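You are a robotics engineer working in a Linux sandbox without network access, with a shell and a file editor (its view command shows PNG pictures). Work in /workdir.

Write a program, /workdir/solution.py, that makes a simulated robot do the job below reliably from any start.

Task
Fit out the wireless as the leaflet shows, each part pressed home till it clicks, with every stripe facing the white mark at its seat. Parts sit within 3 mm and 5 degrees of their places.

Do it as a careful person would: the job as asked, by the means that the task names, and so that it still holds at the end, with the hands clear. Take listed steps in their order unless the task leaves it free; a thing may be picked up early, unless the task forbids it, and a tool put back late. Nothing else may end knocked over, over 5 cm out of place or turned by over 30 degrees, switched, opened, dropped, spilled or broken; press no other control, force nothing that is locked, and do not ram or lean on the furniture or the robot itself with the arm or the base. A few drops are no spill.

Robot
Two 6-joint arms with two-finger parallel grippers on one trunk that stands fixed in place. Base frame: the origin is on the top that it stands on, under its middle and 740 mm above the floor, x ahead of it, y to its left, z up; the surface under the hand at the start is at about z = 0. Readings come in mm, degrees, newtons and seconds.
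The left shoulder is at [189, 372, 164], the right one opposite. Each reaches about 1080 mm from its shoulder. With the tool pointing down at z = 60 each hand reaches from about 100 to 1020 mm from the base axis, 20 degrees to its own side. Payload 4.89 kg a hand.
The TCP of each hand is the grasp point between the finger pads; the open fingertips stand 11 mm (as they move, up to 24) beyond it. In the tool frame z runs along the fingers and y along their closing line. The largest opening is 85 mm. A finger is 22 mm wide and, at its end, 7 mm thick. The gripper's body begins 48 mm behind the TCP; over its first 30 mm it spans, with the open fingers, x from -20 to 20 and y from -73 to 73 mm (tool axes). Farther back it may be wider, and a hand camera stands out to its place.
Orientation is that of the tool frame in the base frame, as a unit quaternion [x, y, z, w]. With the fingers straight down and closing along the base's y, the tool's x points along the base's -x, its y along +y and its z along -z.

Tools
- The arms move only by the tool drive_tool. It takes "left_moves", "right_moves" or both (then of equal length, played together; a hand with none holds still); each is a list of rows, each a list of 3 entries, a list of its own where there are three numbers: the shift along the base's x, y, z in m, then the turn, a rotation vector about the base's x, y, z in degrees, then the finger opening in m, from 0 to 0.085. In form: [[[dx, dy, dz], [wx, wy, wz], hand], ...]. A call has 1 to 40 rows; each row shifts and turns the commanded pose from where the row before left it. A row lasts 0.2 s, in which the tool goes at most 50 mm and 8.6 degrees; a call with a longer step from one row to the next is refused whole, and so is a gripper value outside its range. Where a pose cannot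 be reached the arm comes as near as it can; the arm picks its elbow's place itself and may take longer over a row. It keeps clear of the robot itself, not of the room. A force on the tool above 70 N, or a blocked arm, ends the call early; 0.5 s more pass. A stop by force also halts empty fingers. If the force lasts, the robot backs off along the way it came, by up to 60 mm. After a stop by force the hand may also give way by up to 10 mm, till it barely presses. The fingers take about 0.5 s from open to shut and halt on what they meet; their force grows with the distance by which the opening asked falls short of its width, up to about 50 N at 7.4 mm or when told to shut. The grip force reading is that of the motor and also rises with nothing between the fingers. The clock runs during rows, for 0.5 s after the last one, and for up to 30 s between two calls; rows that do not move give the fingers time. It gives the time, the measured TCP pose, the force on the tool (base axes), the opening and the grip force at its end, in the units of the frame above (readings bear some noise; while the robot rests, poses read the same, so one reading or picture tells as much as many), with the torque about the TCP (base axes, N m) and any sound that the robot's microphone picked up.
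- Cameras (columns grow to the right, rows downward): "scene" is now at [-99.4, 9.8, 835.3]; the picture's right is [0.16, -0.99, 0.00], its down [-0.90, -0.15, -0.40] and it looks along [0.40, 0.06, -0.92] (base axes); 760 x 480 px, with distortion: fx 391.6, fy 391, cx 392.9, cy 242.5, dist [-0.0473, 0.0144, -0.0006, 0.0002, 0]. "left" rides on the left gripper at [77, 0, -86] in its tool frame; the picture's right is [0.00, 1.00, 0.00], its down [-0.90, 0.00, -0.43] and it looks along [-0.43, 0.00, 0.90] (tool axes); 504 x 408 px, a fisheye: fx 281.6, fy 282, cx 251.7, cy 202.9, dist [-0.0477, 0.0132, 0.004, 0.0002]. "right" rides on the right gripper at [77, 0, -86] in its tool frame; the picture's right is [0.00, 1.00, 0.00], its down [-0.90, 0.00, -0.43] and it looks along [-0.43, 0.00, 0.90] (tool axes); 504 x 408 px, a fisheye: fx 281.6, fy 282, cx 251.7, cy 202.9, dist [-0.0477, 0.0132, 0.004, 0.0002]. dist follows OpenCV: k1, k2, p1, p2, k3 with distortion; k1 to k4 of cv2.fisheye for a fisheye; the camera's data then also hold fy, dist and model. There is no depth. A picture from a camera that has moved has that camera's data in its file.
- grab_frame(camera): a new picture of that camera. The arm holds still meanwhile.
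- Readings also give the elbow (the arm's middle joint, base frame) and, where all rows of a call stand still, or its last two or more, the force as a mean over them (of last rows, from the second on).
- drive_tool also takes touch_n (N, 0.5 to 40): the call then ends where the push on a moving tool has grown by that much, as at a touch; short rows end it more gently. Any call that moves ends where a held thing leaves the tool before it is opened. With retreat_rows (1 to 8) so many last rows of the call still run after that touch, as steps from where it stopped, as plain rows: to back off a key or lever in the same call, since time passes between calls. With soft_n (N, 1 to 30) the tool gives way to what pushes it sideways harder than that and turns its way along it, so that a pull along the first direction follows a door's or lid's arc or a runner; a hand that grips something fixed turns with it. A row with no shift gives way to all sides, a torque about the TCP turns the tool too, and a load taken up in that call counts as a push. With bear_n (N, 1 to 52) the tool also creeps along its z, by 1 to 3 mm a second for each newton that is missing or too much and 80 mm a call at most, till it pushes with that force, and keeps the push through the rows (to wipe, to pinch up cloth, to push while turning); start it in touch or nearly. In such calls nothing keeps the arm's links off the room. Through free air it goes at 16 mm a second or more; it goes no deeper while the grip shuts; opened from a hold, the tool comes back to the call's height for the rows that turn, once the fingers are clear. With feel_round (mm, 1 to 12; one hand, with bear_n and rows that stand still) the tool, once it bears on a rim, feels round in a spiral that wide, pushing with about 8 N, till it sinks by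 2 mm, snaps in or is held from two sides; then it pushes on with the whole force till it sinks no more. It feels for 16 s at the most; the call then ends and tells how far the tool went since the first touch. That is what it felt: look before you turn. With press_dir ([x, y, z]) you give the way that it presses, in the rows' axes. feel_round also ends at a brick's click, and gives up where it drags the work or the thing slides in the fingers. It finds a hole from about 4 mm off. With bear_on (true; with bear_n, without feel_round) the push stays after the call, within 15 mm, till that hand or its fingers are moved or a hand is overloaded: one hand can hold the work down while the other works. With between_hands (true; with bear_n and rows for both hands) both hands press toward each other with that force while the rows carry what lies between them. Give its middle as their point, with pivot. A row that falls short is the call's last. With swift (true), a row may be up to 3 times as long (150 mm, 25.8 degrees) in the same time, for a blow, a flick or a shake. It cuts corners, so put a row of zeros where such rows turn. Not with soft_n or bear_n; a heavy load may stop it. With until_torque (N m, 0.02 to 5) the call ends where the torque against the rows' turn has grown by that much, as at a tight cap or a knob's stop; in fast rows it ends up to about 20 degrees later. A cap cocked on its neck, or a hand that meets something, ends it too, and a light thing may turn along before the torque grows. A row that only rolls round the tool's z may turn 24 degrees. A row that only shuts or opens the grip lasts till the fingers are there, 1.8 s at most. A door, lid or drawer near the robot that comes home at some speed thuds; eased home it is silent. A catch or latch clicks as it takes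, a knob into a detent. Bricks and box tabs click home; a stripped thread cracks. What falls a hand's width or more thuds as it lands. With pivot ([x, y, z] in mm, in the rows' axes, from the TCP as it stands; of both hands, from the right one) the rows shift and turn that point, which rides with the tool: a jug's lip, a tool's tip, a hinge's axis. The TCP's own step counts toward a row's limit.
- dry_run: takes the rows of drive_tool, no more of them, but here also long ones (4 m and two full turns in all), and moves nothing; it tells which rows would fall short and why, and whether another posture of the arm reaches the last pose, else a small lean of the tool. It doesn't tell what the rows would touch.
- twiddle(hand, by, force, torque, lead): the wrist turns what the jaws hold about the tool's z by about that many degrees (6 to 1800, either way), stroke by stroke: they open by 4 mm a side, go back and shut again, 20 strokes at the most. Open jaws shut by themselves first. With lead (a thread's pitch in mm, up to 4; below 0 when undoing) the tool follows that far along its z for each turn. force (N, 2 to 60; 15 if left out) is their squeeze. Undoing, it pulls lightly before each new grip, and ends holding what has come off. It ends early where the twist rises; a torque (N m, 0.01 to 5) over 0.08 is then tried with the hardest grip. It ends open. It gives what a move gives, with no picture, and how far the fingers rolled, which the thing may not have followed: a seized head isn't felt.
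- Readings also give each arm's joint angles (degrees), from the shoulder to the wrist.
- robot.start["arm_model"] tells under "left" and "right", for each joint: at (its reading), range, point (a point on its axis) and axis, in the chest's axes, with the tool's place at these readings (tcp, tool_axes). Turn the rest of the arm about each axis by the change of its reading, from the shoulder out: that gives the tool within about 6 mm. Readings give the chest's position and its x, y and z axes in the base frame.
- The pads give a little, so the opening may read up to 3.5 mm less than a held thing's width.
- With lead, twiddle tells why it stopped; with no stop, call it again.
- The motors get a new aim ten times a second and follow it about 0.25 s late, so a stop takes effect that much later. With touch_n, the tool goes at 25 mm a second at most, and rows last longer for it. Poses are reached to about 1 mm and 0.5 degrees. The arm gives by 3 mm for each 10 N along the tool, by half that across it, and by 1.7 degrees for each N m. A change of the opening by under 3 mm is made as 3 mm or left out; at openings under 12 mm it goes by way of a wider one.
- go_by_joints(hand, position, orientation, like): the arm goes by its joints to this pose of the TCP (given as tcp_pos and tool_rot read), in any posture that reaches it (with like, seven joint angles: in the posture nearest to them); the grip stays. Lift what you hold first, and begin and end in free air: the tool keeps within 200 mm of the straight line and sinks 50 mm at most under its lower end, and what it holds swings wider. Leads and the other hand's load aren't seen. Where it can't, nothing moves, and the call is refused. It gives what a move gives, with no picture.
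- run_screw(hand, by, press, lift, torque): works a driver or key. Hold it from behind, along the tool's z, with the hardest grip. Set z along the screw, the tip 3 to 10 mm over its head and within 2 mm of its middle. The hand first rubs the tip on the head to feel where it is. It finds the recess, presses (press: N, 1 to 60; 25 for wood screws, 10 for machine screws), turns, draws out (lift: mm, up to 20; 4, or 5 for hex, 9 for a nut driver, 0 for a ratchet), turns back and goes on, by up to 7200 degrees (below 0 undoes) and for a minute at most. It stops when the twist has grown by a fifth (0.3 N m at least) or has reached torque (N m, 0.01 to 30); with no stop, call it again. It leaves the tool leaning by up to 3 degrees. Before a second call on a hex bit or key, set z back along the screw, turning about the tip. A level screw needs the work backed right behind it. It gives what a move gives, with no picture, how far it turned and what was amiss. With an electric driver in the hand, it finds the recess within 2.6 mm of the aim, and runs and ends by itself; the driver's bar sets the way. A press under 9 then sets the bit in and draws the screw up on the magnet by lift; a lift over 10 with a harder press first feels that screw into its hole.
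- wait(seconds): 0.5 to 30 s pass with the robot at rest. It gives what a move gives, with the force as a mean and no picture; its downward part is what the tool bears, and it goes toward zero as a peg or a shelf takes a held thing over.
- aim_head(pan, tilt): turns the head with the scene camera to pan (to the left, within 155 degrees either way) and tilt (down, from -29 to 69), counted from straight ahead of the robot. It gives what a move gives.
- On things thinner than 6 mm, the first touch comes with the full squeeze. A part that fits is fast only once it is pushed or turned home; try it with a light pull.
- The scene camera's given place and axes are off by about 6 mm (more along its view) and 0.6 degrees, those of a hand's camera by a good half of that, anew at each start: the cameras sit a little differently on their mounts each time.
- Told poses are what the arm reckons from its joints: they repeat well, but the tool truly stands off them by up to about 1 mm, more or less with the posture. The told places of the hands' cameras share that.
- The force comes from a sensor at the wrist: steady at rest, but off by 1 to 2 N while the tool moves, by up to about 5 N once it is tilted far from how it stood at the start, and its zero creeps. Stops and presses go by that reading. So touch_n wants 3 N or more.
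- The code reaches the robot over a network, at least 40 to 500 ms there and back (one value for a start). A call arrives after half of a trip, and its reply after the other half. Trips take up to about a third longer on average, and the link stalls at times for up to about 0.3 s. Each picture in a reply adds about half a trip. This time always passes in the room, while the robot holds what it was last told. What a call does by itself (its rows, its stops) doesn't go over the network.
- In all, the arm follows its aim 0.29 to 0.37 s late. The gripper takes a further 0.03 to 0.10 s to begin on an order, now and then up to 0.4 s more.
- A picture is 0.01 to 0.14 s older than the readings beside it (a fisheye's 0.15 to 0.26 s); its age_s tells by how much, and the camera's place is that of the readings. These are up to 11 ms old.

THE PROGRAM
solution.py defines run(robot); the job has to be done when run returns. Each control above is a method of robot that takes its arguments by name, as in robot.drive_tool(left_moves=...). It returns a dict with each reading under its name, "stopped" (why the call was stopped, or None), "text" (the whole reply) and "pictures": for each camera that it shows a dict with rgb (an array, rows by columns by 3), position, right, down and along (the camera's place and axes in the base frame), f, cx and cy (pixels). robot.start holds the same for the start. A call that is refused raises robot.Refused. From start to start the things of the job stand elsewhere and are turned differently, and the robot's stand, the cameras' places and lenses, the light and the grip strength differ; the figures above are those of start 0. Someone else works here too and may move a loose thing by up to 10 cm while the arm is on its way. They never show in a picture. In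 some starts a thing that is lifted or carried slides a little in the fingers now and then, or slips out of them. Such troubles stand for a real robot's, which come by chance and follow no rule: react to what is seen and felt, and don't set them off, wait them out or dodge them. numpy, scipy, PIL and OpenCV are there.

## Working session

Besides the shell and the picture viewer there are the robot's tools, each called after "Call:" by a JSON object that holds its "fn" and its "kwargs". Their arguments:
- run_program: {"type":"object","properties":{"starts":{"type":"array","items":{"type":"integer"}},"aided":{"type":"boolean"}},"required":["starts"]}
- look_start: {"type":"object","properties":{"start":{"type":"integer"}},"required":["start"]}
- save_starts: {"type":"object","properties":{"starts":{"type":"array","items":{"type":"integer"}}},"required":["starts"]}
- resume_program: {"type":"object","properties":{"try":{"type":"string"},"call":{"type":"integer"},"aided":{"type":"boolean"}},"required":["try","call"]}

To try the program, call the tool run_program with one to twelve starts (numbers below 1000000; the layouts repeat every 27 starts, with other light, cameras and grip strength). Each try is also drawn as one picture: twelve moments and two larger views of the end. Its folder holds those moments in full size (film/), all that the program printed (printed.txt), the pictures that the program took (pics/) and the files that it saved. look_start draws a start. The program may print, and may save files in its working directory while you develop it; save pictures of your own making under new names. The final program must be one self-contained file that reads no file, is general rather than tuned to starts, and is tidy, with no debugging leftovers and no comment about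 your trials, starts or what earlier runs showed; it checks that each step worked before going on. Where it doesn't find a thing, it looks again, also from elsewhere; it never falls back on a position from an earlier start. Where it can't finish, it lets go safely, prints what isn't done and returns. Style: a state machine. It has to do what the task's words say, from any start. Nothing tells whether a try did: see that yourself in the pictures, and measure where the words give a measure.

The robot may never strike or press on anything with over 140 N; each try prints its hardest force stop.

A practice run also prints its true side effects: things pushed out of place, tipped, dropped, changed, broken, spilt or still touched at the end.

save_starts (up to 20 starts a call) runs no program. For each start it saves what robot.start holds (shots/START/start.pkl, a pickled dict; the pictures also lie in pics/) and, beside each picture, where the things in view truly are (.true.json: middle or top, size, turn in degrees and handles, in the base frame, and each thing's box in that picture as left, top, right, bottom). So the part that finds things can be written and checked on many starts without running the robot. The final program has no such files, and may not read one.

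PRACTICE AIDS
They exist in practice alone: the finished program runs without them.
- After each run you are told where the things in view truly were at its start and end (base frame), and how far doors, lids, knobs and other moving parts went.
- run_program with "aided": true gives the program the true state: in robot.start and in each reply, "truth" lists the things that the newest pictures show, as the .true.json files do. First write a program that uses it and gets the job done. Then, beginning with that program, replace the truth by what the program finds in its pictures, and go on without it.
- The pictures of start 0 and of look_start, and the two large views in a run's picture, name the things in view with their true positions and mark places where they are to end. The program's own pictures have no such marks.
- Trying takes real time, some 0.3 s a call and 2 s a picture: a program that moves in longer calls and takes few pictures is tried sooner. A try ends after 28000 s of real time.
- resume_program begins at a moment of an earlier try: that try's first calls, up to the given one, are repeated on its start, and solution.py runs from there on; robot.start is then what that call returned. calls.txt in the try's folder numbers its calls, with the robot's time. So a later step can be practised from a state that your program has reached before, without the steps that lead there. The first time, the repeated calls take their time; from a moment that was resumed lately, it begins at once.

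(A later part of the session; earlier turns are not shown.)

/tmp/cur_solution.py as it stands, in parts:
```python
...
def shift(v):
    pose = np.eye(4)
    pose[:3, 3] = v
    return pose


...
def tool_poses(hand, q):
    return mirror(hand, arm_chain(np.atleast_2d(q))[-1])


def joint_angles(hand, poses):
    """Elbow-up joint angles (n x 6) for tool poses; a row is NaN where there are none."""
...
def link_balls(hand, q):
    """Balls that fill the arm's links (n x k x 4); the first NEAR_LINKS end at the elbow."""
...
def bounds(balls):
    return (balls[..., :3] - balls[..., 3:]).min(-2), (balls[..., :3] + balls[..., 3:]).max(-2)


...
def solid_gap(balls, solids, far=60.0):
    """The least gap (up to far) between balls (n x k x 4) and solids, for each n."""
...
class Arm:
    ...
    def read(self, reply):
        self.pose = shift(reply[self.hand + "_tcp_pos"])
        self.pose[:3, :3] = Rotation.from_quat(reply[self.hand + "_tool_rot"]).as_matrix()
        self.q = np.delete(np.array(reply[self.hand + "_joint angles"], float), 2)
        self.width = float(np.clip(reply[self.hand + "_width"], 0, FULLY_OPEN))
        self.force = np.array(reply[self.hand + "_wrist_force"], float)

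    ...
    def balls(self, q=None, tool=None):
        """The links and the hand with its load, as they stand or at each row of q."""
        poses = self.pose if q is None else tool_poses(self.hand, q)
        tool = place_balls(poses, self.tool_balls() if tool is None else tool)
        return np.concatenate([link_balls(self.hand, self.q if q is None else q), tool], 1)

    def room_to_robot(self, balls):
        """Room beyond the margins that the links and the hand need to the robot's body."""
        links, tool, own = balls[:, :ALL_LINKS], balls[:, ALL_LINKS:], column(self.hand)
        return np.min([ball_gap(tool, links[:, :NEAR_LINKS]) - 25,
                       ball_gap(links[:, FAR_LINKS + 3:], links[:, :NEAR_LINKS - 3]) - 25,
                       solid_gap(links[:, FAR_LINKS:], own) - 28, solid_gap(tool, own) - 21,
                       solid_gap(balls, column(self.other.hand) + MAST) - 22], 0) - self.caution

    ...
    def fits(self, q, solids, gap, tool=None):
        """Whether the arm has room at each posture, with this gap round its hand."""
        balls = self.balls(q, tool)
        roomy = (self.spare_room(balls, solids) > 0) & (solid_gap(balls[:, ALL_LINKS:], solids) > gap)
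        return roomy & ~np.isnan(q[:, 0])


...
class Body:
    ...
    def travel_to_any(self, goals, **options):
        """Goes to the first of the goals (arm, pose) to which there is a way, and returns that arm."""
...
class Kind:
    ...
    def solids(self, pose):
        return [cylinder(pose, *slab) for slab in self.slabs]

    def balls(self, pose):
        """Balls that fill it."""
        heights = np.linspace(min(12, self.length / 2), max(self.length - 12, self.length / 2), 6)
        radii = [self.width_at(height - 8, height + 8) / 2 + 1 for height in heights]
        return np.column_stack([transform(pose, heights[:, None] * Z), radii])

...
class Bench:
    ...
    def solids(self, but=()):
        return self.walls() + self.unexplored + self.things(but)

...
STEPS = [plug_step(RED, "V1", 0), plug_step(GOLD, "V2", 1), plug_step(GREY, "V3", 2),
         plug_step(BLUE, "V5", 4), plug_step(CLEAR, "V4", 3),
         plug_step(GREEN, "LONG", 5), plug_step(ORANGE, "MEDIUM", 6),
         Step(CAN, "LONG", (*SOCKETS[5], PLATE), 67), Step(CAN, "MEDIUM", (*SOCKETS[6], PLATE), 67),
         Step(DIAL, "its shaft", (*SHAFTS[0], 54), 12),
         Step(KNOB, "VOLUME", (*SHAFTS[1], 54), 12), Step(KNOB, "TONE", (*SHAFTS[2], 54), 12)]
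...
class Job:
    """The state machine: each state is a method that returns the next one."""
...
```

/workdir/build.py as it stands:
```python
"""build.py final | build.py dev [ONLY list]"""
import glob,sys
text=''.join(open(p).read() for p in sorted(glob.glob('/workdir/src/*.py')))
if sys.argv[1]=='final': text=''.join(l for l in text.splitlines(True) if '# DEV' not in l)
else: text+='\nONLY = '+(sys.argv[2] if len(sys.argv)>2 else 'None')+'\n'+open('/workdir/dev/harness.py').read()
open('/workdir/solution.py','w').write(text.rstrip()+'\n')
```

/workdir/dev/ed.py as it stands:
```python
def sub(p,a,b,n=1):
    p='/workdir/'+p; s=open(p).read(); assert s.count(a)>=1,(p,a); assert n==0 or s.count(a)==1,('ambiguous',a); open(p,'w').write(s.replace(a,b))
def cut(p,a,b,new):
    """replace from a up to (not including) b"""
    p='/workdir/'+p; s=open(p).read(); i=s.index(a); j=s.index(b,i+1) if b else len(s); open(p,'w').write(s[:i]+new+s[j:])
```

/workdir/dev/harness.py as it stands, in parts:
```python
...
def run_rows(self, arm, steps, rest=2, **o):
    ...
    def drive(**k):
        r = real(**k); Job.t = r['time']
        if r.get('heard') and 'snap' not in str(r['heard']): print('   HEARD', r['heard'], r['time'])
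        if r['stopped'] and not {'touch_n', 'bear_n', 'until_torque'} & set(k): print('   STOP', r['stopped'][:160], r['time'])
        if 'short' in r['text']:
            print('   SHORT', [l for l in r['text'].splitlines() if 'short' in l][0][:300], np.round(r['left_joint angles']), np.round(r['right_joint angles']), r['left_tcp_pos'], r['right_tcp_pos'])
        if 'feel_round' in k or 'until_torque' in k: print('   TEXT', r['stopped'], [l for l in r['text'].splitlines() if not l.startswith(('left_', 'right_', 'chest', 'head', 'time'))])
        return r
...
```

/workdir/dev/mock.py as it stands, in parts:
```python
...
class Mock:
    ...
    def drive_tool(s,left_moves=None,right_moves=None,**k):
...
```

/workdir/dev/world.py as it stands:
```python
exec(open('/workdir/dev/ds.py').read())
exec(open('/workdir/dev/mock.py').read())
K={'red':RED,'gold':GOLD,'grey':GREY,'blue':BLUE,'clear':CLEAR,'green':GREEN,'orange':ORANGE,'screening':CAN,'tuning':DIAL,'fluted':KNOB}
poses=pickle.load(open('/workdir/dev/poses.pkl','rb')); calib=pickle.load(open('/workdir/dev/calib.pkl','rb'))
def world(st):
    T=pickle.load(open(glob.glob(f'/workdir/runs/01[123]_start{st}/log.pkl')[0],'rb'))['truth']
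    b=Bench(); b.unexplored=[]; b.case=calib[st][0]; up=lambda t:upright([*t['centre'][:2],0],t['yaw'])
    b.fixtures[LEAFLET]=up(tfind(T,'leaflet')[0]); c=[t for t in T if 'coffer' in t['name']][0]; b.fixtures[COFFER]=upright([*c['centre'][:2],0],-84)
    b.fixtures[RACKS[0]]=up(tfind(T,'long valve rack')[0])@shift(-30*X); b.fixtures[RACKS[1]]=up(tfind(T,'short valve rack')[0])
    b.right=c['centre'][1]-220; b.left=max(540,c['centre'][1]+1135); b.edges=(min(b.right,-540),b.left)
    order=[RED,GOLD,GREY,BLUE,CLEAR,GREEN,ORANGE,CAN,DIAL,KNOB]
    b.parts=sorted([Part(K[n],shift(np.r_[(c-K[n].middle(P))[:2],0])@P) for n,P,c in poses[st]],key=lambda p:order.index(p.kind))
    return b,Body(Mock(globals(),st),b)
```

View /workdir/runs/042_start157/film.png

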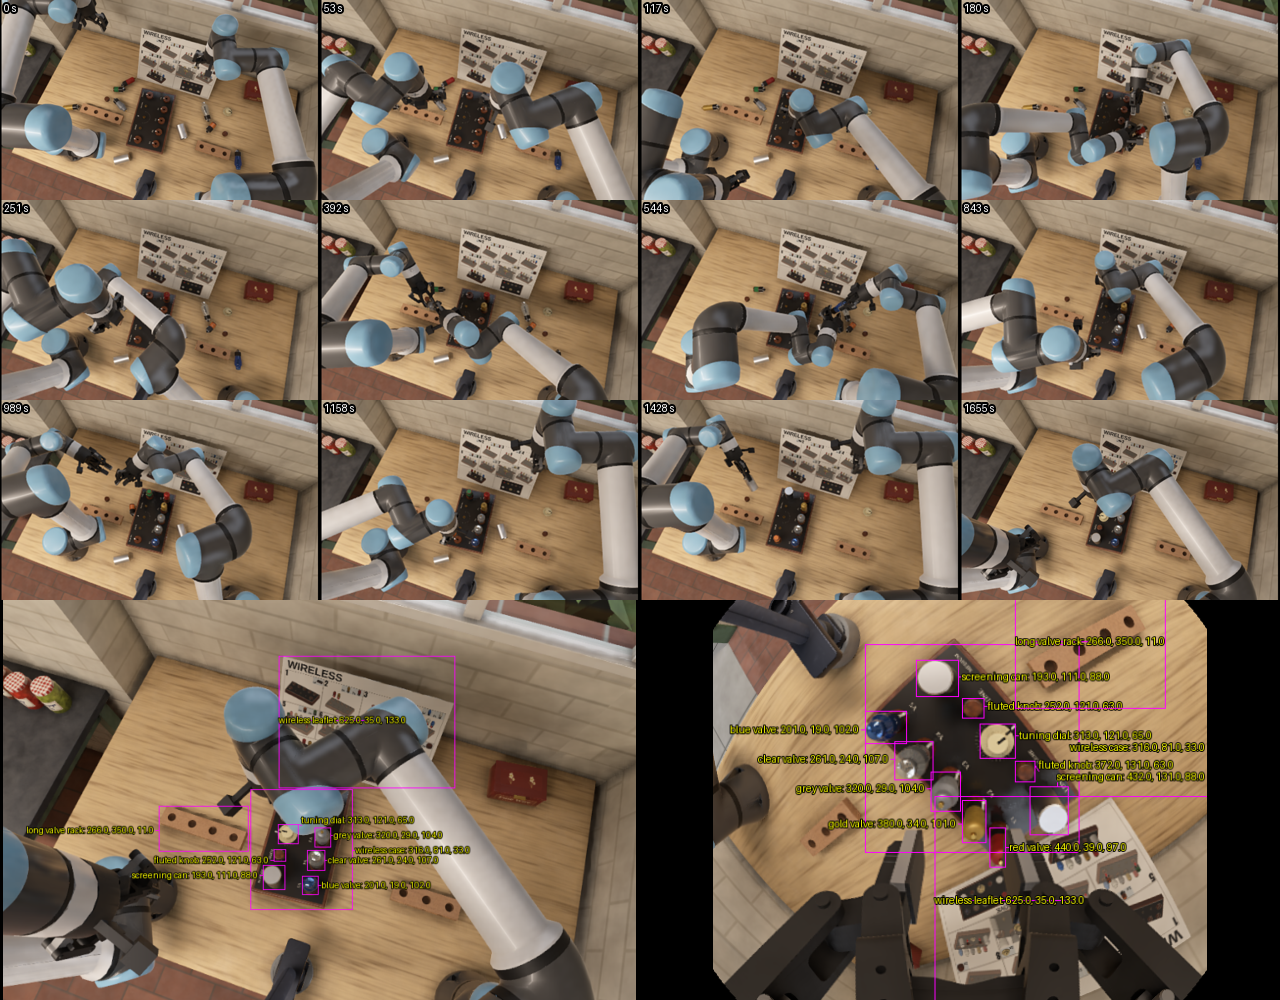

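```bash
cd /workdir && cat > dev/force_wrist.txt <<'E'
def probe(self, ST=ST):
    body, b = self.body, self.bench; total = {0: 115, 1: 143, 2: 172, 3: 143}[ST % 4]; rng = np.random.default_rng(1)
    n = 60000; high = 150
    j2 = np.degrees(np.arccos(np.clip((high - 164 - 392 * np.cos(np.radians(total))) / 425, -1, 1)))
    q = np.column_stack([rng.uniform(-60, 100, n), np.full(n, j2), np.full(n, total - j2), rng.uniform(170, 229, n), rng.uniform(20, 160, n), rng.uniform(-170, 170, n)])
    goals = []
    for arm in body.arms:
        P = tool_poses(arm.hand, q); low = shift(-Z * 115) @ P; ql = joint_angles(arm.hand, low); ok = ~np.isnan(ql[:, 0]); ok[ok] = np.abs(ql[ok] - q[ok]).max(1) < 40
        idx = np.flatnonzero(ok)[:6000]; balls = arm.balls(ql[idx]); rest = bounds(balls[:, 34:])[0][:, 2]
        good = (rest > 10) & (solid_gap(balls[:, 3:], b.solids()[1:]) > 35) & (arm.room_to_robot(balls) > 0) & arm.fits(q[idx], b.solids(), 25)
        print(arm.hand, ok.sum(), (rest > 10).sum(), good.sum())
        goals += [(arm, P[i]) for i in idx[good][:3]]
    arm = body.travel_to_any(iter(goals)); robot = body.robot
    for i in range(60):
        w = link_balls(arm.hand, arm.q)[0, 26]; step = 10 if w[2] > 105 else 2
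        r = robot.drive_tool(**{arm.hand + '_moves': [[[0, 0, -step / 1000], [0, 0, 0], .085]] + [[[0, 0, 0], [0, 0, 0], .085]] * 2}); arm.read(r)
        press = [l for l in r['text'].splitlines() if 'hardest press' in l or 'short' in l]
        print('wrist z', round(link_balls(arm.hand, arm.q)[0, 26, 2], 1), 'sum', round(arm.q[1] + arm.q[2]), np.round(arm.q), r['stopped'], press)
        if r['stopped']: break
    return None
Job.plan_ahead = probe
E
cp dev/force_wrist.txt dev/force.py; python3 - <<'E'
exec(open('/workdir/dev/ed.py').read())
sub('dev/harness.py',"""        if r.get('heard') and""","""        press = [l for l in r['text'].splitlines() if 'hardest press' in l]
        if press and press != getattr(Job, 'press_line', None): Job.press_line = press; print('   PRESS', press[0][-6:], r['time'], np.round(r['left_joint angles']), np.round(r['right_joint angles']))
        if r.get('heard') and""")
E
python3 build.py dev
```

```text
(no output)
```

Call:
{"fn": "run_program", "kwargs": {"starts": [4,5,6,8,9,10], "aided": true}}

```text
start 4: the program ran to its end; ended at 1316 s after 396 calls; force stops 0; side effects: none; picture: runs/043_start4/film.png
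truly, at the start (base frame, mm): wireless case middle [308.0, 97.0, 33.0], turned 9.0 degrees; red valve middle [271.0, 273.0, 15.0], turned 46.0 degrees; gold valve middle [491.0, 320.0, 15.0], turned 134.0 degrees; grey valve middle [193.0, 604.0, 18.0], turned 141.0 degrees; clear valve middle [335.0, -294.0, 19.0], turned -97.0 degrees; blue valve middle [96.0, -171.0, 17.0], turned -158.0 degrees; green coil middle [334.0, 447.0, 15.0], turned -29.0 degrees; screening can middle [413.0, 334.0, 22.0], turned 143.0 degrees; orange coil middle [428.0, -350.0, 15.0], turned -14.0 degrees; screening can middle [407.0, -73.0, 22.0], turned 4.0 degrees; fluted knob middle [462.0, 420.0, 9.0], turned 31.0 degrees; fluted knob middle [417.0, -133.0, 9.0], turned -143.0 degrees; tuning dial middle [429.0, -214.0, 11.0], turned 68.0 degrees; wireless leaflet middle [626.0, 116.0, 133.0], turned -91.0 degrees; long valve rack middle [232.0, 472.0, 11.0], turned -98.0 degrees; short valve rack middle [143.0, -139.0, 11.0], turned -94.0 degrees
truly, at the end (base frame, mm): wireless case middle [308.0, 97.0, 33.0], turned 9.0 degrees; red valve middle [271.0, 273.0, 15.0], turned 46.0 degrees; gold valve middle [491.0, 320.0, 15.0], turned 134.0 degrees; grey valve middle [193.0, 604.0, 18.0], turned 141.0 degrees; clear valve middle [335.0, -294.0, 19.0], turned -97.0 degrees; blue valve middle [96.0, -171.0, 17.0], turned -158.0 degrees; green coil middle [334.0, 447.0, 15.0], turned -29.0 degrees; screening can middle [413.0, 334.0, 22.0], turned 143.0 degrees; orange coil middle [428.0, -350.0, 15.0], turned -14.0 degrees; screening can middle [407.0, -73.0, 22.0], turned 4.0 degrees; fluted knob middle [462.0, 420.0, 9.0], turned 31.0 degrees; fluted knob middle [417.0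, -133.0, 9.0], turned -143.0 degrees; tuning dial middle [429.0, -214.0, 11.0], turned 68.0 degrees; long valve rack middle [232.0, 472.0, 11.0], turned -98.0 degrees; wireless leaflet middle [626.0, 116.0, 133.0], turned -91.0 degrees; short valve rack middle [143.0, -139.0, 11.0], turned -94.0 degrees
truly, parts that move: coffer lid turns from 0 (shut) to 100 (open) degrees: -0 at the start, -0 to -0 on the way, -0 at the end
Not done: red valve at V1
Not done: gold valve at V2
Not done: grey valve at V3
Not done: blue valve at V5
Not done: clear valve at V4
Not done: green coil at LONG
Not done: orange coil at MEDIUM
Not done: can at LONG
Not done: can at MEDIUM
Not done: dial at its shaft
Not done: knob at VOLUME
Not done: knob at TONE
end 1316.1 cpu 322 MB 379

start 5: the program ran to its end; ended at 1507 s after 401 calls; force stops 0; side effects: none; picture: runs/043_start5/film.png
truly, at the start (base frame, mm): wireless case middle [253.0, 50.0, 33.0], turned 15.0 degrees; red valve middle [335.0, 261.0, 15.0], turned 72.0 degrees; gold valve middle [281.0, 183.0, 15.0], turned -77.0 degrees; grey valve middle [329.0, 468.0, 18.0], turned -47.0 degrees; clear valve middle [441.0, -178.0, 19.0], turned 9.0 degrees; blue valve middle [367.0, -142.0, 17.0], turned -4.0 degrees; green coil middle [431.0, 354.0, 16.0], turned 21.0 degrees; screening can middle [142.0, 531.0, 22.0], turned 52.0 degrees; orange coil middle [198.0, -411.0, 15.0], turned 96.0 degrees; screening can middle [301.0, -194.0, 22.0], turned 89.0 degrees; fluted knob middle [93.0, 255.0, 9.0], turned -173.0 degrees; fluted knob middle [456.0, -381.0, 9.0], turned -22.0 degrees; tuning dial middle [363.0, -307.0, 11.0], turned -105.0 degrees; coffer lid middle [595.0, -425.0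, 59.0], turned to -0.0 degrees (shut 0.0, open 100.0); spares coffer middle [596.0, -425.0, 28.0], turned -84.0 degrees; wireless leaflet middle [582.0, 9.0, 133.0], turned -90.0 degrees
truly, at the end (base frame, mm): wireless case middle [253.0, 50.0, 33.0], turned 15.0 degrees; red valve middle [335.0, 261.0, 15.0], turned 72.0 degrees; gold valve middle [281.0, 183.0, 15.0], turned -77.0 degrees; grey valve middle [329.0, 468.0, 18.0], turned -47.0 degrees; clear valve middle [441.0, -178.0, 19.0], turned 9.0 degrees; blue valve middle [367.0, -142.0, 17.0], turned -4.0 degrees; green coil middle [431.0, 354.0, 16.0], turned 21.0 degrees; screening can middle [142.0, 531.0, 22.0], turned 52.0 degrees; orange coil middle [198.0, -411.0, 15.0], turned 96.0 degrees; screening can middle [301.0, -194.0, 22.0], turned 89.0 degrees; fluted knob middle [93.0, 255.0, 9.0], turned -173.0 degrees; fluted knob middle [456.0, -381.0, 9.0], turned -22.0 degrees; tuning dial middle [363.0, -307.0, 11.0], turned -105.0 degrees; wireless leaflet middle [582.0, 9.0, 133.0], turned -90.0 degrees; short valve rack middle [216.0, -265.0, 11.0], turned -90.0 degrees
truly, parts that move: coffer lid turns from 0 (shut) to 100 (open) degrees: -0 at the start, -0 to -0 on the way, -0 at the end
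Not done: red valve at V1
Not done: gold valve at V2
Not done: grey valve at V3
Not done: blue valve at V5
Not done: clear valve at V4
Not done: green coil at LONG
Not done: orange coil at MEDIUM
Not done: can at LONG
Not done: can at MEDIUM
Not done: dial at its shaft
Not done: knob at VOLUME
Not done: knob at TONE
end 1507.0 cpu 327 MB 391

start 6: the program ran to its end; ended at 1388 s after 389 calls; force stops 0; side effects: none; picture: runs/043_start6/film.png
truly, at the start (base frame, mm): wireless case middle [344.0, -186.0, 33.0], turned -91.0 degrees; red valve middle [170.0, 336.0, 15.0], turned 67.0 degrees; gold valve middle [390.0, 234.0, 15.0], turned -77.0 degrees; grey valve middle [162.0, 262.0, 18.0], turned 161.0 degrees; clear valve middle [500.0, -406.0, 19.0], turned 169.0 degrees; blue valve middle [323.0, -486.0, 17.0], turned 179.0 degrees; green coil middle [336.0, 92.0, 15.0], turned 37.0 degrees; screening can middle [141.0, 167.0, 22.0], turned 76.0 degrees; orange coil middle [619.0, -480.0, 15.0], turned 82.0 degrees; screening can middle [340.0, -410.0, 22.0], turned 58.0 degrees; fluted knob middle [143.0, 22.0, 9.0], turned -122.0 degrees; fluted knob middle [174.0, -341.0, 9.0], turned 120.0 degrees; tuning dial middle [409.0, -519.0, 11.0], turned 33.0 degrees; wireless leaflet middle [629.0, -85.0, 133.0], turned -90.0 degrees; long valve rack middle [234.0, 183.0, 11.0], turned -80.0 degrees
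truly, at the end (base frame, mm): wireless case middle [344.0, -186.0, 33.0], turned -91.0 degrees; red valve middle [170.0, 336.0, 15.0], turned 67.0 degrees; gold valve middle [390.0, 234.0, 15.0], turned -77.0 degrees; grey valve middle [162.0, 262.0, 18.0], turned 161.0 degrees; clear valve middle [500.0, -406.0, 19.0], turned 169.0 degrees; blue valve middle [323.0, -486.0, 17.0], turned 179.0 degrees; green coil middle [336.0, 92.0, 15.0], turned 37.0 degrees; screening can middle [141.0, 167.0, 22.0], turned 76.0 degrees; orange coil middle [619.0, -480.0, 15.0], turned 82.0 degrees; screening can middle [340.0, -410.0, 22.0], turned 58.0 degrees; fluted knob middle [143.0, 22.0, 9.0], turned -122.0 degrees; fluted knob middle [174.0, -341.0, 9.0], turned 120.0 degrees; tuning dial middle [409.0, -519.0, 11.0], turned 33.0 degrees; short valve rack middle [266.0, -465.0, 11.0], turned -90.0 degrees; wireless leaflet middle [629.0, -85.0, 133.0], turned -90.0 degrees
truly, parts that move: coffer lid turns from 0 (shut) to 100 (open) degrees: -0 at the start, -0 to -0 on the way, -0 at the end
Not done: red valve at V1
Not done: gold valve at V2
Not done: grey valve at V3
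Not done: blue valve at V5
Not done: clear valve at V4
Not done: green coil at LONG
Not done: orange coil at MEDIUM
Not done: can at LONG
Not done: can at MEDIUM
Not done: dial at its shaft
Not done: knob at VOLUME
Not done: knob at TONE
end 1388.0 cpu 313 MB 389

start 8: the program ran to its end; ended at 1458 s after 404 calls; force stops 0; side effects: none; picture: runs/043_start8/film.png
truly, at the start (base frame, mm): wireless case middle [336.0, 35.0, 33.0], turned -90.0 degrees; red valve middle [352.0, 317.0, 15.0], turned 122.0 degrees; gold valve middle [350.0, 453.0, 15.0], turned 161.0 degrees; grey valve middle [174.0, 135.0, 18.0], turned -131.0 degrees; clear valve middle [424.0, -392.0, 19.0], turned -169.0 degrees; blue valve middle [159.0, -84.0, 17.0], turned 142.0 degrees; green coil middle [484.0, 233.0, 15.0], turned 169.0 degrees; screening can middle [60.0, 253.0, 22.0], turned 147.0 degrees; orange coil middle [448.0, -187.0, 15.0], turned -24.0 degrees; screening can middle [488.0, -91.0, 22.0], turned 4.0 degrees; fluted knob middle [340.0, 254.0, 9.0], turned 117.0 degrees; fluted knob middle [456.0, -276.0, 9.0], turned 72.0 degrees; tuning dial middle [110.0, -243.0, 11.0], turned 129.0 degrees; wireless leaflet middle [625.0, 35.0, 133.0], turned -90.0 degrees; long valve rack middle [266.0, 350.0, 11.0], turned -90.0 degrees; coffer lid middle [645.0, -425.0, 59.0], turned to -0.0 degrees (shut 0.0, open 100.0)
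truly, at the end (base frame, mm): wireless case middle [336.0, 35.0, 33.0], turned -90.0 degrees; red valve middle [352.0, 317.0, 15.0], turned 122.0 degrees; gold valve middle [350.0, 453.0, 15.0], turned 161.0 degrees; grey valve middle [174.0, 135.0, 18.0], turned -131.0 degrees; clear valve middle [424.0, -392.0, 19.0], turned -169.0 degrees; blue valve middle [159.0, -84.0, 17.0], turned 142.0 degrees; green coil middle [484.0, 233.0, 15.0], turned 169.0 degrees; screening can middle [60.0, 253.0, 22.0], turned 147.0 degrees; orange coil middle [448.0, -187.0, 15.0], turned -24.0 degrees; screening can middle [488.0, -91.0, 22.0], turned 4.0 degrees; fluted knob middle [340.0, 254.0, 9.0], turned 117.0 degrees; fluted knob middle [456.0, -276.0, 9.0], turned 72.0 degrees; tuning dial middle [110.0, -243.0, 11.0], turned 129.0 degrees; wireless leaflet middle [625.0, 35.0, 133.0], turned -90.0 degrees; short valve rack middle [266.0, -265.0, 11.0], turned -90.0 degrees
truly, parts that move: coffer lid turns from 0 (shut) to 100 (open) degrees: -0 at the start, -0 to -0 on the way, -0 at the end
Not done: red valve at V1
Not done: gold valve at V2
Not done: grey valve at V3
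Not done: blue valve at V5
Not done: clear valve at V4
Not done: green coil at LONG
Not done: orange coil at MEDIUM
Not done: can at LONG
Not done: can at MEDIUM
Not done: dial at its shaft
Not done: knob at VOLUME
Not done: knob at TONE
end 1457.8 cpu 331 MB 373

start 9: the program ran to its end; ended at 1304 s after 401 calls; force stops 0; side effects: none; picture: runs/043_start9/film.png
truly, at the start (base frame, mm): wireless case middle [391.0, -46.0, 33.0], turned -86.0 degrees; red valve middle [181.0, 228.0, 15.0], turned 94.0 degrees; gold valve middle [427.0, 390.0, 15.0], turned -33.0 degrees; grey valve middle [222.0, 398.0, 18.0], turned 156.0 degrees; clear valve middle [136.0, -102.0, 19.0], turned -105.0 degrees; blue valve middle [438.0, -515.0, 17.0], turned -87.0 degrees; green coil middle [424.0, 280.0, 15.0], turned 116.0 degrees; screening can middle [421.0, 186.0, 22.0], turned -73.0 degrees; orange coil middle [542.0, -306.0, 15.0], turned -55.0 degrees; screening can middle [402.0, -295.0, 22.0], turned 146.0 degrees; fluted knob middle [353.0, 284.0, 9.0], turned -64.0 degrees; fluted knob middle [196.0, -249.0, 9.0], turned 155.0 degrees; tuning dial middle [320.0, -466.0, 11.0], turned -110.0 degrees; wireless leaflet middle [626.0, -21.0, 133.0], turned -91.0 degrees; coffer lid middle [645.0, -475.0, 59.0], turned to -0.0 degrees (shut 0.0, open 100.0); short valve rack middle [266.0, -315.0, 11.0], turned -90.0 degrees
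truly, at the end (base frame, mm): wireless case middle [391.0, -46.0, 33.0], turned -86.0 degrees; red valve middle [181.0, 228.0, 15.0], turned 94.0 degrees; gold valve middle [427.0, 390.0, 15.0], turned -33.0 degrees; grey valve middle [222.0, 398.0, 18.0], turned 156.0 degrees; clear valve middle [136.0, -102.0, 19.0], turned -105.0 degrees; blue valve middle [438.0, -515.0, 17.0], turned -87.0 degrees; green coil middle [424.0, 280.0, 15.0], turned 116.0 degrees; screening can middle [421.0, 186.0, 22.0], turned -73.0 degrees; orange coil middle [542.0, -306.0, 15.0], turned -55.0 degrees; screening can middle [402.0, -295.0, 22.0], turned 146.0 degrees; fluted knob middle [353.0, 284.0, 9.0], turned -64.0 degrees; fluted knob middle [196.0, -249.0, 9.0], turned 155.0 degrees; tuning dial middle [320.0, -466.0, 11.0], turned -110.0 degrees; wireless leaflet middle [626.0, -21.0, 133.0], turned -91.0 degrees; short valve rack middle [266.0, -315.0, 11.0], turned -90.0 degrees
truly, parts that move: coffer lid turns from 0 (shut) to 100 (open) degrees: -0 at the start, -0 to -0 on the way, -0 at the end
Not done: red valve at V1
Not done: gold valve at V2
Not done: grey valve at V3
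Not done: blue valve at V5
Not done: clear valve at V4
Not done: green coil at LONG
Not done: orange coil at MEDIUM
Not done: can at LONG
Not done: can at MEDIUM
Not done: dial at its shaft
Not done: knob at VOLUME
Not done: knob at TONE
end 1303.8 cpu 321 MB 379

start 10: the program ran to its end; ended at 1400 s after 419 calls; force stops 0; side effects: none; picture: runs/043_start10/film.png
truly, at the start (base frame, mm): wireless case middle [336.0, 35.0, 33.0], turned -90.0 degrees; red valve middle [378.0, 346.0, 15.0], turned 103.0 degrees; gold valve middle [188.0, 300.0, 15.0], turned 46.0 degrees; grey valve middle [168.0, 244.0, 18.0], turned 107.0 degrees; clear valve middle [450.0, -178.0, 19.0], turned -83.0 degrees; blue valve middle [198.0, -132.0, 17.0], turned -179.0 degrees; green coil middle [488.0, 298.0, 15.0], turned 99.0 degrees; screening can middle [377.0, 262.0, 22.0], turned 29.0 degrees; orange coil middle [506.0, -298.0, 15.0], turned -151.0 degrees; screening can middle [343.0, -186.0, 22.0], turned -178.0 degrees; fluted knob middle [499.0, 355.0, 9.0], turned 107.0 degrees; fluted knob middle [376.0, -285.0, 9.0], turned 77.0 degrees; tuning dial middle [153.0, -272.0, 11.0], turned -7.0 degrees; wireless leaflet middle [630.0, 30.0, 133.0], turned -90.0 degrees; coffer lid middle [645.0, -425.0, 59.0], turned to -0.0 degrees (shut 0.0, open 100.0); spares coffer middle [646.0, -425.0, 28.0], turned -84.0 degrees
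truly, at the end (base frame, mm): wireless case middle [336.0, 35.0, 33.0], turned -90.0 degrees; red valve middle [378.0, 346.0, 15.0], turned 103.0 degrees; gold valve middle [188.0, 300.0, 15.0], turned 46.0 degrees; grey valve middle [168.0, 244.0, 18.0], turned 107.0 degrees; clear valve middle [450.0, -178.0, 19.0], turned -83.0 degrees; blue valve middle [198.0, -132.0, 17.0], turned -179.0 degrees; green coil middle [488.0, 298.0, 15.0], turned 99.0 degrees; screening can middle [377.0, 262.0, 22.0], turned 29.0 degrees; orange coil middle [506.0, -298.0, 15.0], turned -151.0 degrees; screening can middle [343.0, -186.0, 22.0], turned -178.0 degrees; fluted knob middle [499.0, 355.0, 9.0], turned 107.0 degrees; fluted knob middle [376.0, -285.0, 9.0], turned 77.0 degrees; tuning dial middle [153.0, -272.0, 11.0], turned -7.0 degrees; wireless leaflet middle [630.0, 30.0, 133.0], turned -90.0 degrees; short valve rack middle [266.0, -265.0, 11.0], turned -90.0 degrees
truly, parts that move: coffer lid turns from 0 (shut) to 100 (open) degrees: -0 at the start, -0 to -0 on the way, -0 at the end
Not done: red valve at V1
Not done: gold valve at V2
Not done: grey valve at V3
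Not done: blue valve at V5
Not done: clear valve at V4
Not done: green coil at LONG
Not done: orange coil at MEDIUM
Not done: can at LONG
Not done: can at MEDIUM
Not done: dial at its shaft
Not done: knob at VOLUME
Not done: knob at TONE
end 1399.9 cpu 330 MB 381
```

```bash
cd /workdir; head -12 runs/043_start5/trace.txt | cut -c1-200; cat > /tmp/tw.py <<'E'
exec(open('/workdir/dev/world.py').read())
for st in (4,5,6,8,9,10):
  b,body=world(st)
  for total in (115,143,172):
    rng=np.random.default_rng(1); n=40000; high=150
    j2 = np.degrees(np.arccos(np.clip((high - 164 - 392 * np.cos(np.radians(total))) / 425, -1, 1)))
    q = np.column_stack([rng.uniform(-60, 110, n), np.full(n, j2), np.full(n, total - j2), rng.uniform(150, 229, n), rng.uniform(20, 160, n), rng.uniform(-170, 170, n)])
    out=[]
    for arm in body.arms:
        P = tool_poses(arm.hand, q); low = shift(-Z * 95) @ P; ql = joint_angles(arm.hand, low); ok = ~np.isnan(ql[:, 0]); ok[ok] = np.abs(ql[ok] - q[ok]).max(1) < 40
        idx = np.flatnonzero(ok)[:3000]
        if not len(idx): out.append(0); continue
        balls = arm.balls(ql[idx]); rest = bounds(balls[:, 34:])[0][:, 2]
        a=rest>10; c=solid_gap(balls[:, 3:], b.solids()[1:]) > 22; d=arm.room_to_robot(balls) > 0; e=arm.fits(q[idx], b.solids(), 25)
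        out.append((len(idx),a.sum(),(a&c).sum(),(a&c&d).sum(),(a&c&d&e).sum()))
    print(st,total,round(j2),[tuple(map(int,o)) if o else 0 for o in out])
E
python3 /tmp/tw.py
```

```text
cwd /workdir/runs/043_start5
[0s cpu1 #0] start 
[4s cpu1 #0] survey 
left 50339 786 0
right 50339 786 0
probe: no place to go to can be reached
[129s cpu30 #17] recover 
[156s cpu30 #17] survey 
left 50339 786 0
right 50339 786 0
probe: no place to go to can be reached
[264s cpu59 #33] recover 
4 115 69 [(3000, 1888, 161, 0, 0), (3000, 1888, 288, 0, 0)]
4 143 45 [(3000, 665, 55, 0, 0), (3000, 665, 75, 0, 0)]
4 172 28 [(3000, 2, 0, 0, 0), (3000, 2, 0, 0, 0)]
5 115 69 [(3000, 1888, 277, 0, 0), (3000, 1888, 278, 0, 0)]
5 143 45 [(3000, 665, 70, 0, 0), (3000, 665, 47, 0, 0)]
5 172 28 [(3000, 2, 0, 0, 0), (3000, 2, 0, 0, 0)]
6 115 69 [(3000, 1888, 246, 0, 0), (3000, 1888, 124, 0, 0)]
6 143 45 [(3000, 665, 118, 0, 0), (3000, 665, 63, 0, 0)]
6 172 28 [(3000, 2, 0, 0, 0), (3000, 2, 0, 0, 0)]
8 115 69 [(3000, 1888, 316, 0, 0), (3000, 1888, 156, 0, 0)]
8 143 45 [(3000, 665, 63, 0, 0), (3000, 665, 70, 0, 0)]
8 172 28 [(3000, 2, 0, 0, 0), (3000, 2, 0, 0, 0)]
9 115 69 [(3000, 1888, 318, 0, 0), (3000, 1888, 296, 0, 0)]
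9 143 45 [(3000, 665, 58, 0, 0), (3000, 665, 129, 0, 0)]
9 172 28 [(3000, 2, 0, 0, 0), (3000, 2, 0, 0, 0)]
10 115 69 [(3000, 1888, 256, 0, 0), (3000, 1888, 235, 0, 0)]
10 143 45 [(3000, 665, 92, 0, 0), (3000, 665, 108, 0, 0)]
10 172 28 [(3000, 2, 0, 0, 0), (3000, 2, 0, 0, 0)]
```

```bash
cd /workdir && cat > /tmp/tw.py <<'E'
exec(open('/workdir/dev/world.py').read())
import json
res={}
for st in (4,5,6,8,9,10,0,1,2,3):
  b,body=world(st)
  for total in (115,140,160):
    rng=np.random.default_rng(1); n=30000; high=150
    j2 = np.degrees(np.arccos(np.clip((high - 164 - 392 * np.cos(np.radians(total))) / 425, -1, 1)))
    q = np.column_stack([rng.uniform(-60, 110, n), np.full(n, j2), np.full(n, total - j2), rng.uniform(150, 229, n), rng.uniform(17, 163, n), rng.uniform(-170, 170, n)])
    out=[]
    for arm in body.arms:
        P = tool_poses(arm.hand, q); low = shift(-Z * 95) @ P; ql = joint_angles(arm.hand, low); ok = ~np.isnan(ql[:, 0]); ok[ok] = np.abs(ql[ok] - q[ok]).max(1) < 40
        idx = np.flatnonzero(ok)[:9000]
        balls = arm.balls(ql[idx]); keep = bounds(balls[:, 34:])[0][:, 2]>5; idx,balls=idx[keep],balls[keep]
        if not len(idx): out.append(0); continue
        c=solid_gap(balls[:, 3:], b.solids()[1:]); keep=c>18; idx,balls=idx[keep],balls[keep]
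        if not len(idx): out.append(0); continue
        d=arm.room_to_robot(balls); e=arm.fits(q[idx], b.solids(), 25); out.append((len(idx),round(d.max()),int(e.sum()),np.round(q[idx[d.argmax()]]).tolist()))
    print(st,total,round(j2),out)
E
python3 /tmp/tw.py
```

```text
4 115 69 [(566, -39, 0, [110.0, 69.0, 46.0, 181.0, 18.0, -64.0]), (903, -39, 0, [110.0, 69.0, 46.0, 181.0, 18.0, -64.0])]
4 140 48 [(247, -32, 0, [96.0, 48.0, 92.0, 216.0, 54.0, 97.0]), (338, -32, 38, [96.0, 48.0, 92.0, 216.0, 54.0, 97.0])]
4 160 34 [(54, 32, 4, [-30.0, 34.0, 126.0, 212.0, 147.0, -129.0]), (44, 32, 1, [37.0, 34.0, 126.0, 215.0, 161.0, -65.0])]
5 115 69 [(876, -39, 0, [110.0, 69.0, 46.0, 181.0, 18.0, -64.0]), (867, -39, 0, [110.0, 69.0, 46.0, 181.0, 18.0, -64.0])]
5 140 48 [(399, -32, 38, [96.0, 48.0, 92.0, 216.0, 54.0, 97.0]), (262, -32, 0, [96.0, 48.0, 92.0, 216.0, 54.0, 97.0])]
5 160 34 [(32, -14, 0, [110.0, 34.0, 126.0, 197.0, 22.0, 144.0]), (36, -14, 0, [110.0, 34.0, 126.0, 197.0, 22.0, 144.0])]
6 115 69 [(799, -39, 0, [110.0, 69.0, 46.0, 181.0, 18.0, -64.0]), (413, -39, 0, [110.0, 69.0, 46.0, 181.0, 18.0, -64.0])]
6 140 48 [(484, -32, 38, [96.0, 48.0, 92.0, 216.0, 54.0, 97.0]), (297, -32, 12, [96.0, 48.0, 92.0, 216.0, 54.0, 97.0])]
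6 160 34 [(51, -14, 0, [110.0, 34.0, 126.0, 197.0, 22.0, 144.0]), (73, -14, 0, [110.0, 34.0, 126.0, 197.0, 22.0, 144.0])]
8 115 69 [(996, -39, 0, [110.0, 69.0, 46.0, 181.0, 18.0, -64.0]), (490, -39, 0, [110.0, 69.0, 46.0, 181.0, 18.0, -64.0])]
8 140 48 [(330, -32, 36, [96.0, 48.0, 92.0, 216.0, 54.0, 97.0]), (330, -32, 31, [96.0, 48.0, 92.0, 216.0, 54.0, 97.0])]
8 160 34 [(59, 32, 1, [-19.0, 34.0, 126.0, 210.0, 148.0, -111.0]), (47, -14, 0, [110.0, 34.0, 126.0, 197.0, 22.0, 144.0])]
9 115 69 [(996, -39, 0, [110.0, 69.0, 46.0, 181.0, 18.0, -64.0]), (938, -39, 0, [110.0, 69.0, 46.0, 181.0, 18.0, -64.0])]
9 140 48 [(333, -32, 38, [96.0, 48.0, 92.0, 216.0, 54.0, 97.0]), (520, -24, 38, [74.0, 48.0, 92.0, 221.0, 123.0, -138.0])]
9 160 34 [(73, -14, 1, [110.0, 34.0, 126.0, 197.0, 22.0, 144.0]), (37, -14, 0, [110.0, 34.0, 126.0, 197.0, 22.0, 144.0])]
10 115 69 [(827, -39, 0, [110.0, 69.0, 46.0, 181.0, 18.0, -64.0]), (756, -39, 0, [110.0, 69.0, 46.0, 181.0, 18.0, -64.0])]
10 140 48 [(409, -32, 37, [96.0, 48.0, 92.0, 216.0, 54.0, 97.0]), (460, -32, 37, [96.0, 48.0, 92.0, 216.0, 54.0, 97.0])]
10 160 34 [(71, 32, 1, [-19.0, 34.0, 126.0, 210.0, 148.0, -111.0]), (65, -14, 0, [110.0, 34.0, 126.0, 197.0, 22.0, 144.0])]
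0 115 69 [(441, -39, 0, [110.0, 69.0, 46.0, 181.0, 18.0, -64.0]), (756, -39, 0, [110.0, 69.0, 46.0, 181.0, 18.0, -64.0])]
0 140 48 [(475, -32, 37, [96.0, 48.0, 92.0, 216.0, 54.0, 97.0]), (345, -32, 38, [96.0, 48.0, 92.0, 216.0, 54.0, 97.0])]
0 160 34 [(62, 32, 1, [-60.0, 34.0, 126.0, 211.0, 22.0, -164.0]), (45, -14, 0, [110.0, 34.0, 126.0, 197.0, 22.0, 144.0])]
1 115 69 [(789, -39, 0, [110.0, 69.0, 46.0, 181.0, 18.0, -64.0]), (793, -39, 0, [110.0, 69.0, 46.0, 181.0, 18.0, -64.0])]
1 140 48 [(392, -32, 38, [96.0, 48.0, 92.0, 216.0, 54.0, 97.0]), (417, -32, 37, [96.0, 48.0, 92.0, 216.0, 54.0, 97.0])]
1 160 34 [(50, -14, 0, [110.0, 34.0, 126.0, 197.0, 22.0, 144.0]), (43, -14, 0, [110.0, 34.0, 126.0, 197.0, 22.0, 144.0])]
2 115 69 [(506, -39, 0, [110.0, 69.0, 46.0, 181.0, 18.0, -64.0]), (833, -39, 0, [110.0, 69.0, 46.0, 181.0, 18.0, -64.0])]
2 140 48 [(367, -32, 37, [96.0, 48.0, 92.0, 216.0, 54.0, 97.0]), (491, -32, 38, [96.0, 48.0, 92.0, 216.0, 54.0, 97.0])]
2 160 34 [(72, -14, 0, [110.0, 34.0, 126.0, 197.0, 22.0, 144.0]), (50, -14, 0, [110.0, 34.0, 126.0, 197.0, 22.0, 144.0])]
3 115 69 [(699, -39, 0, [110.0, 69.0, 46.0, 181.0, 18.0, -64.0]), (433, -39, 0, [110.0, 69.0, 46.0, 181.0, 18.0, -64.0])]
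3 140 48 [(474, -32, 37, [96.0, 48.0, 92.0, 216.0, 54.0, 97.0]), (370, -32, 36, [96.0, 48.0, 92.0, 216.0, 54.0, 97.0])]
3 160 34 [(38, 32, 1, [-5.0, 34.0, 126.0, 210.0, 21.0, -127.0]), (61, 32, 17, [-30.0, 34.0, 126.0, 212.0, 147.0, -129.0])]
```

```bash
cd /workdir && cat > /tmp/tw.py <<'E'
exec(open('/workdir/dev/world.py').read())
for st in (22,5,6,8,9,10,0,1):
  b,body=world(st)
  for s,p in zip(STEPS,b.parts): p.seat=s.seat; p.pose=None
  for total in (125,143,160):
    rng=np.random.default_rng(1); n=40000; high=150
    j2 = np.degrees(np.arccos(np.clip((high - 164 - 392 * np.cos(np.radians(total))) / 425, -1, 1)))
    q = np.column_stack([rng.uniform(-60, 70, n), np.full(n, j2), np.full(n, total - j2), rng.uniform(150, 229, n), rng.uniform(17, 163, n), rng.uniform(-170, 170, n)])
    out=[]
    for arm in body.arms:
        P = tool_poses(arm.hand, q); low = shift(-Z * 95) @ P; ql = joint_angles(arm.hand, low); ok = ~np.isnan(ql[:, 0]); ok[ok] = np.abs(ql[ok] - q[ok]).max(1) < 40
        idx = np.flatnonzero(ok)[:14000]
        balls = arm.balls(ql[idx]); keep = (bounds(balls[:, 34:])[0][:, 2]>5); idx,balls=idx[keep],balls[keep]
        if not len(idx): out.append(0); continue
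        c=solid_gap(balls[:, 3:], b.solids()[1:]); keep=(c>16)&(arm.room_to_robot(balls)>0)&arm.fits(q[idx], b.solids(), 25); idx,balls=idx[keep],balls[keep]
        out.append((len(idx),np.round(balls[:1,26,:2]).tolist()))
    print(st,total,round(j2),out)
E
python3 /tmp/tw.py
```

```text
22 125 60 [(71, [[467.0, -137.0]]), (0, [])]
22 143 45 [(0, []), (0, [])]
22 160 34 [(41, [[420.0, 499.0]]), (25, [[401.0, -281.0]])]
5 125 60 [(57, [[423.0, -167.0]]), (0, [])]
5 143 45 [(0, []), (0, [])]
5 160 34 [(43, [[420.0, 499.0]]), (1, [[404.0, -287.0]])]
6 125 60 [(0, []), (293, [[449.0, 150.0]])]
6 143 45 [(0, []), (0, [])]
6 160 34 [(59, [[396.0, 267.0]]), (21, [[407.0, -546.0]])]
8 125 60 [(0, []), (0, [])]
8 143 45 [(0, []), (0, [])]
8 160 34 [(39, [[420.0, 499.0]]), (12, [[414.0, -318.0]])]
9 125 60 [(0, []), (0, [])]
9 143 45 [(0, []), (0, [])]
9 160 34 [(57, [[420.0, 499.0]]), (12, [[421.0, -497.0]])]
10 125 60 [(0, []), (0, [])]
10 143 45 [(0, []), (0, [])]
10 160 34 [(39, [[420.0, 499.0]]), (12, [[414.0, -318.0]])]
0 125 60 [(0, []), (0, [])]
0 143 45 [(0, []), (0, [])]
0 160 34 [(40, [[407.0, 546.0]]), (24, [[428.0, -437.0]])]
1 125 60 [(0, []), (276, [[407.0, 177.0]])]
1 143 45 [(0, []), (0, [])]
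1 160 34 [(64, [[409.0, 300.0]]), (21, [[407.0, -546.0]])]
```

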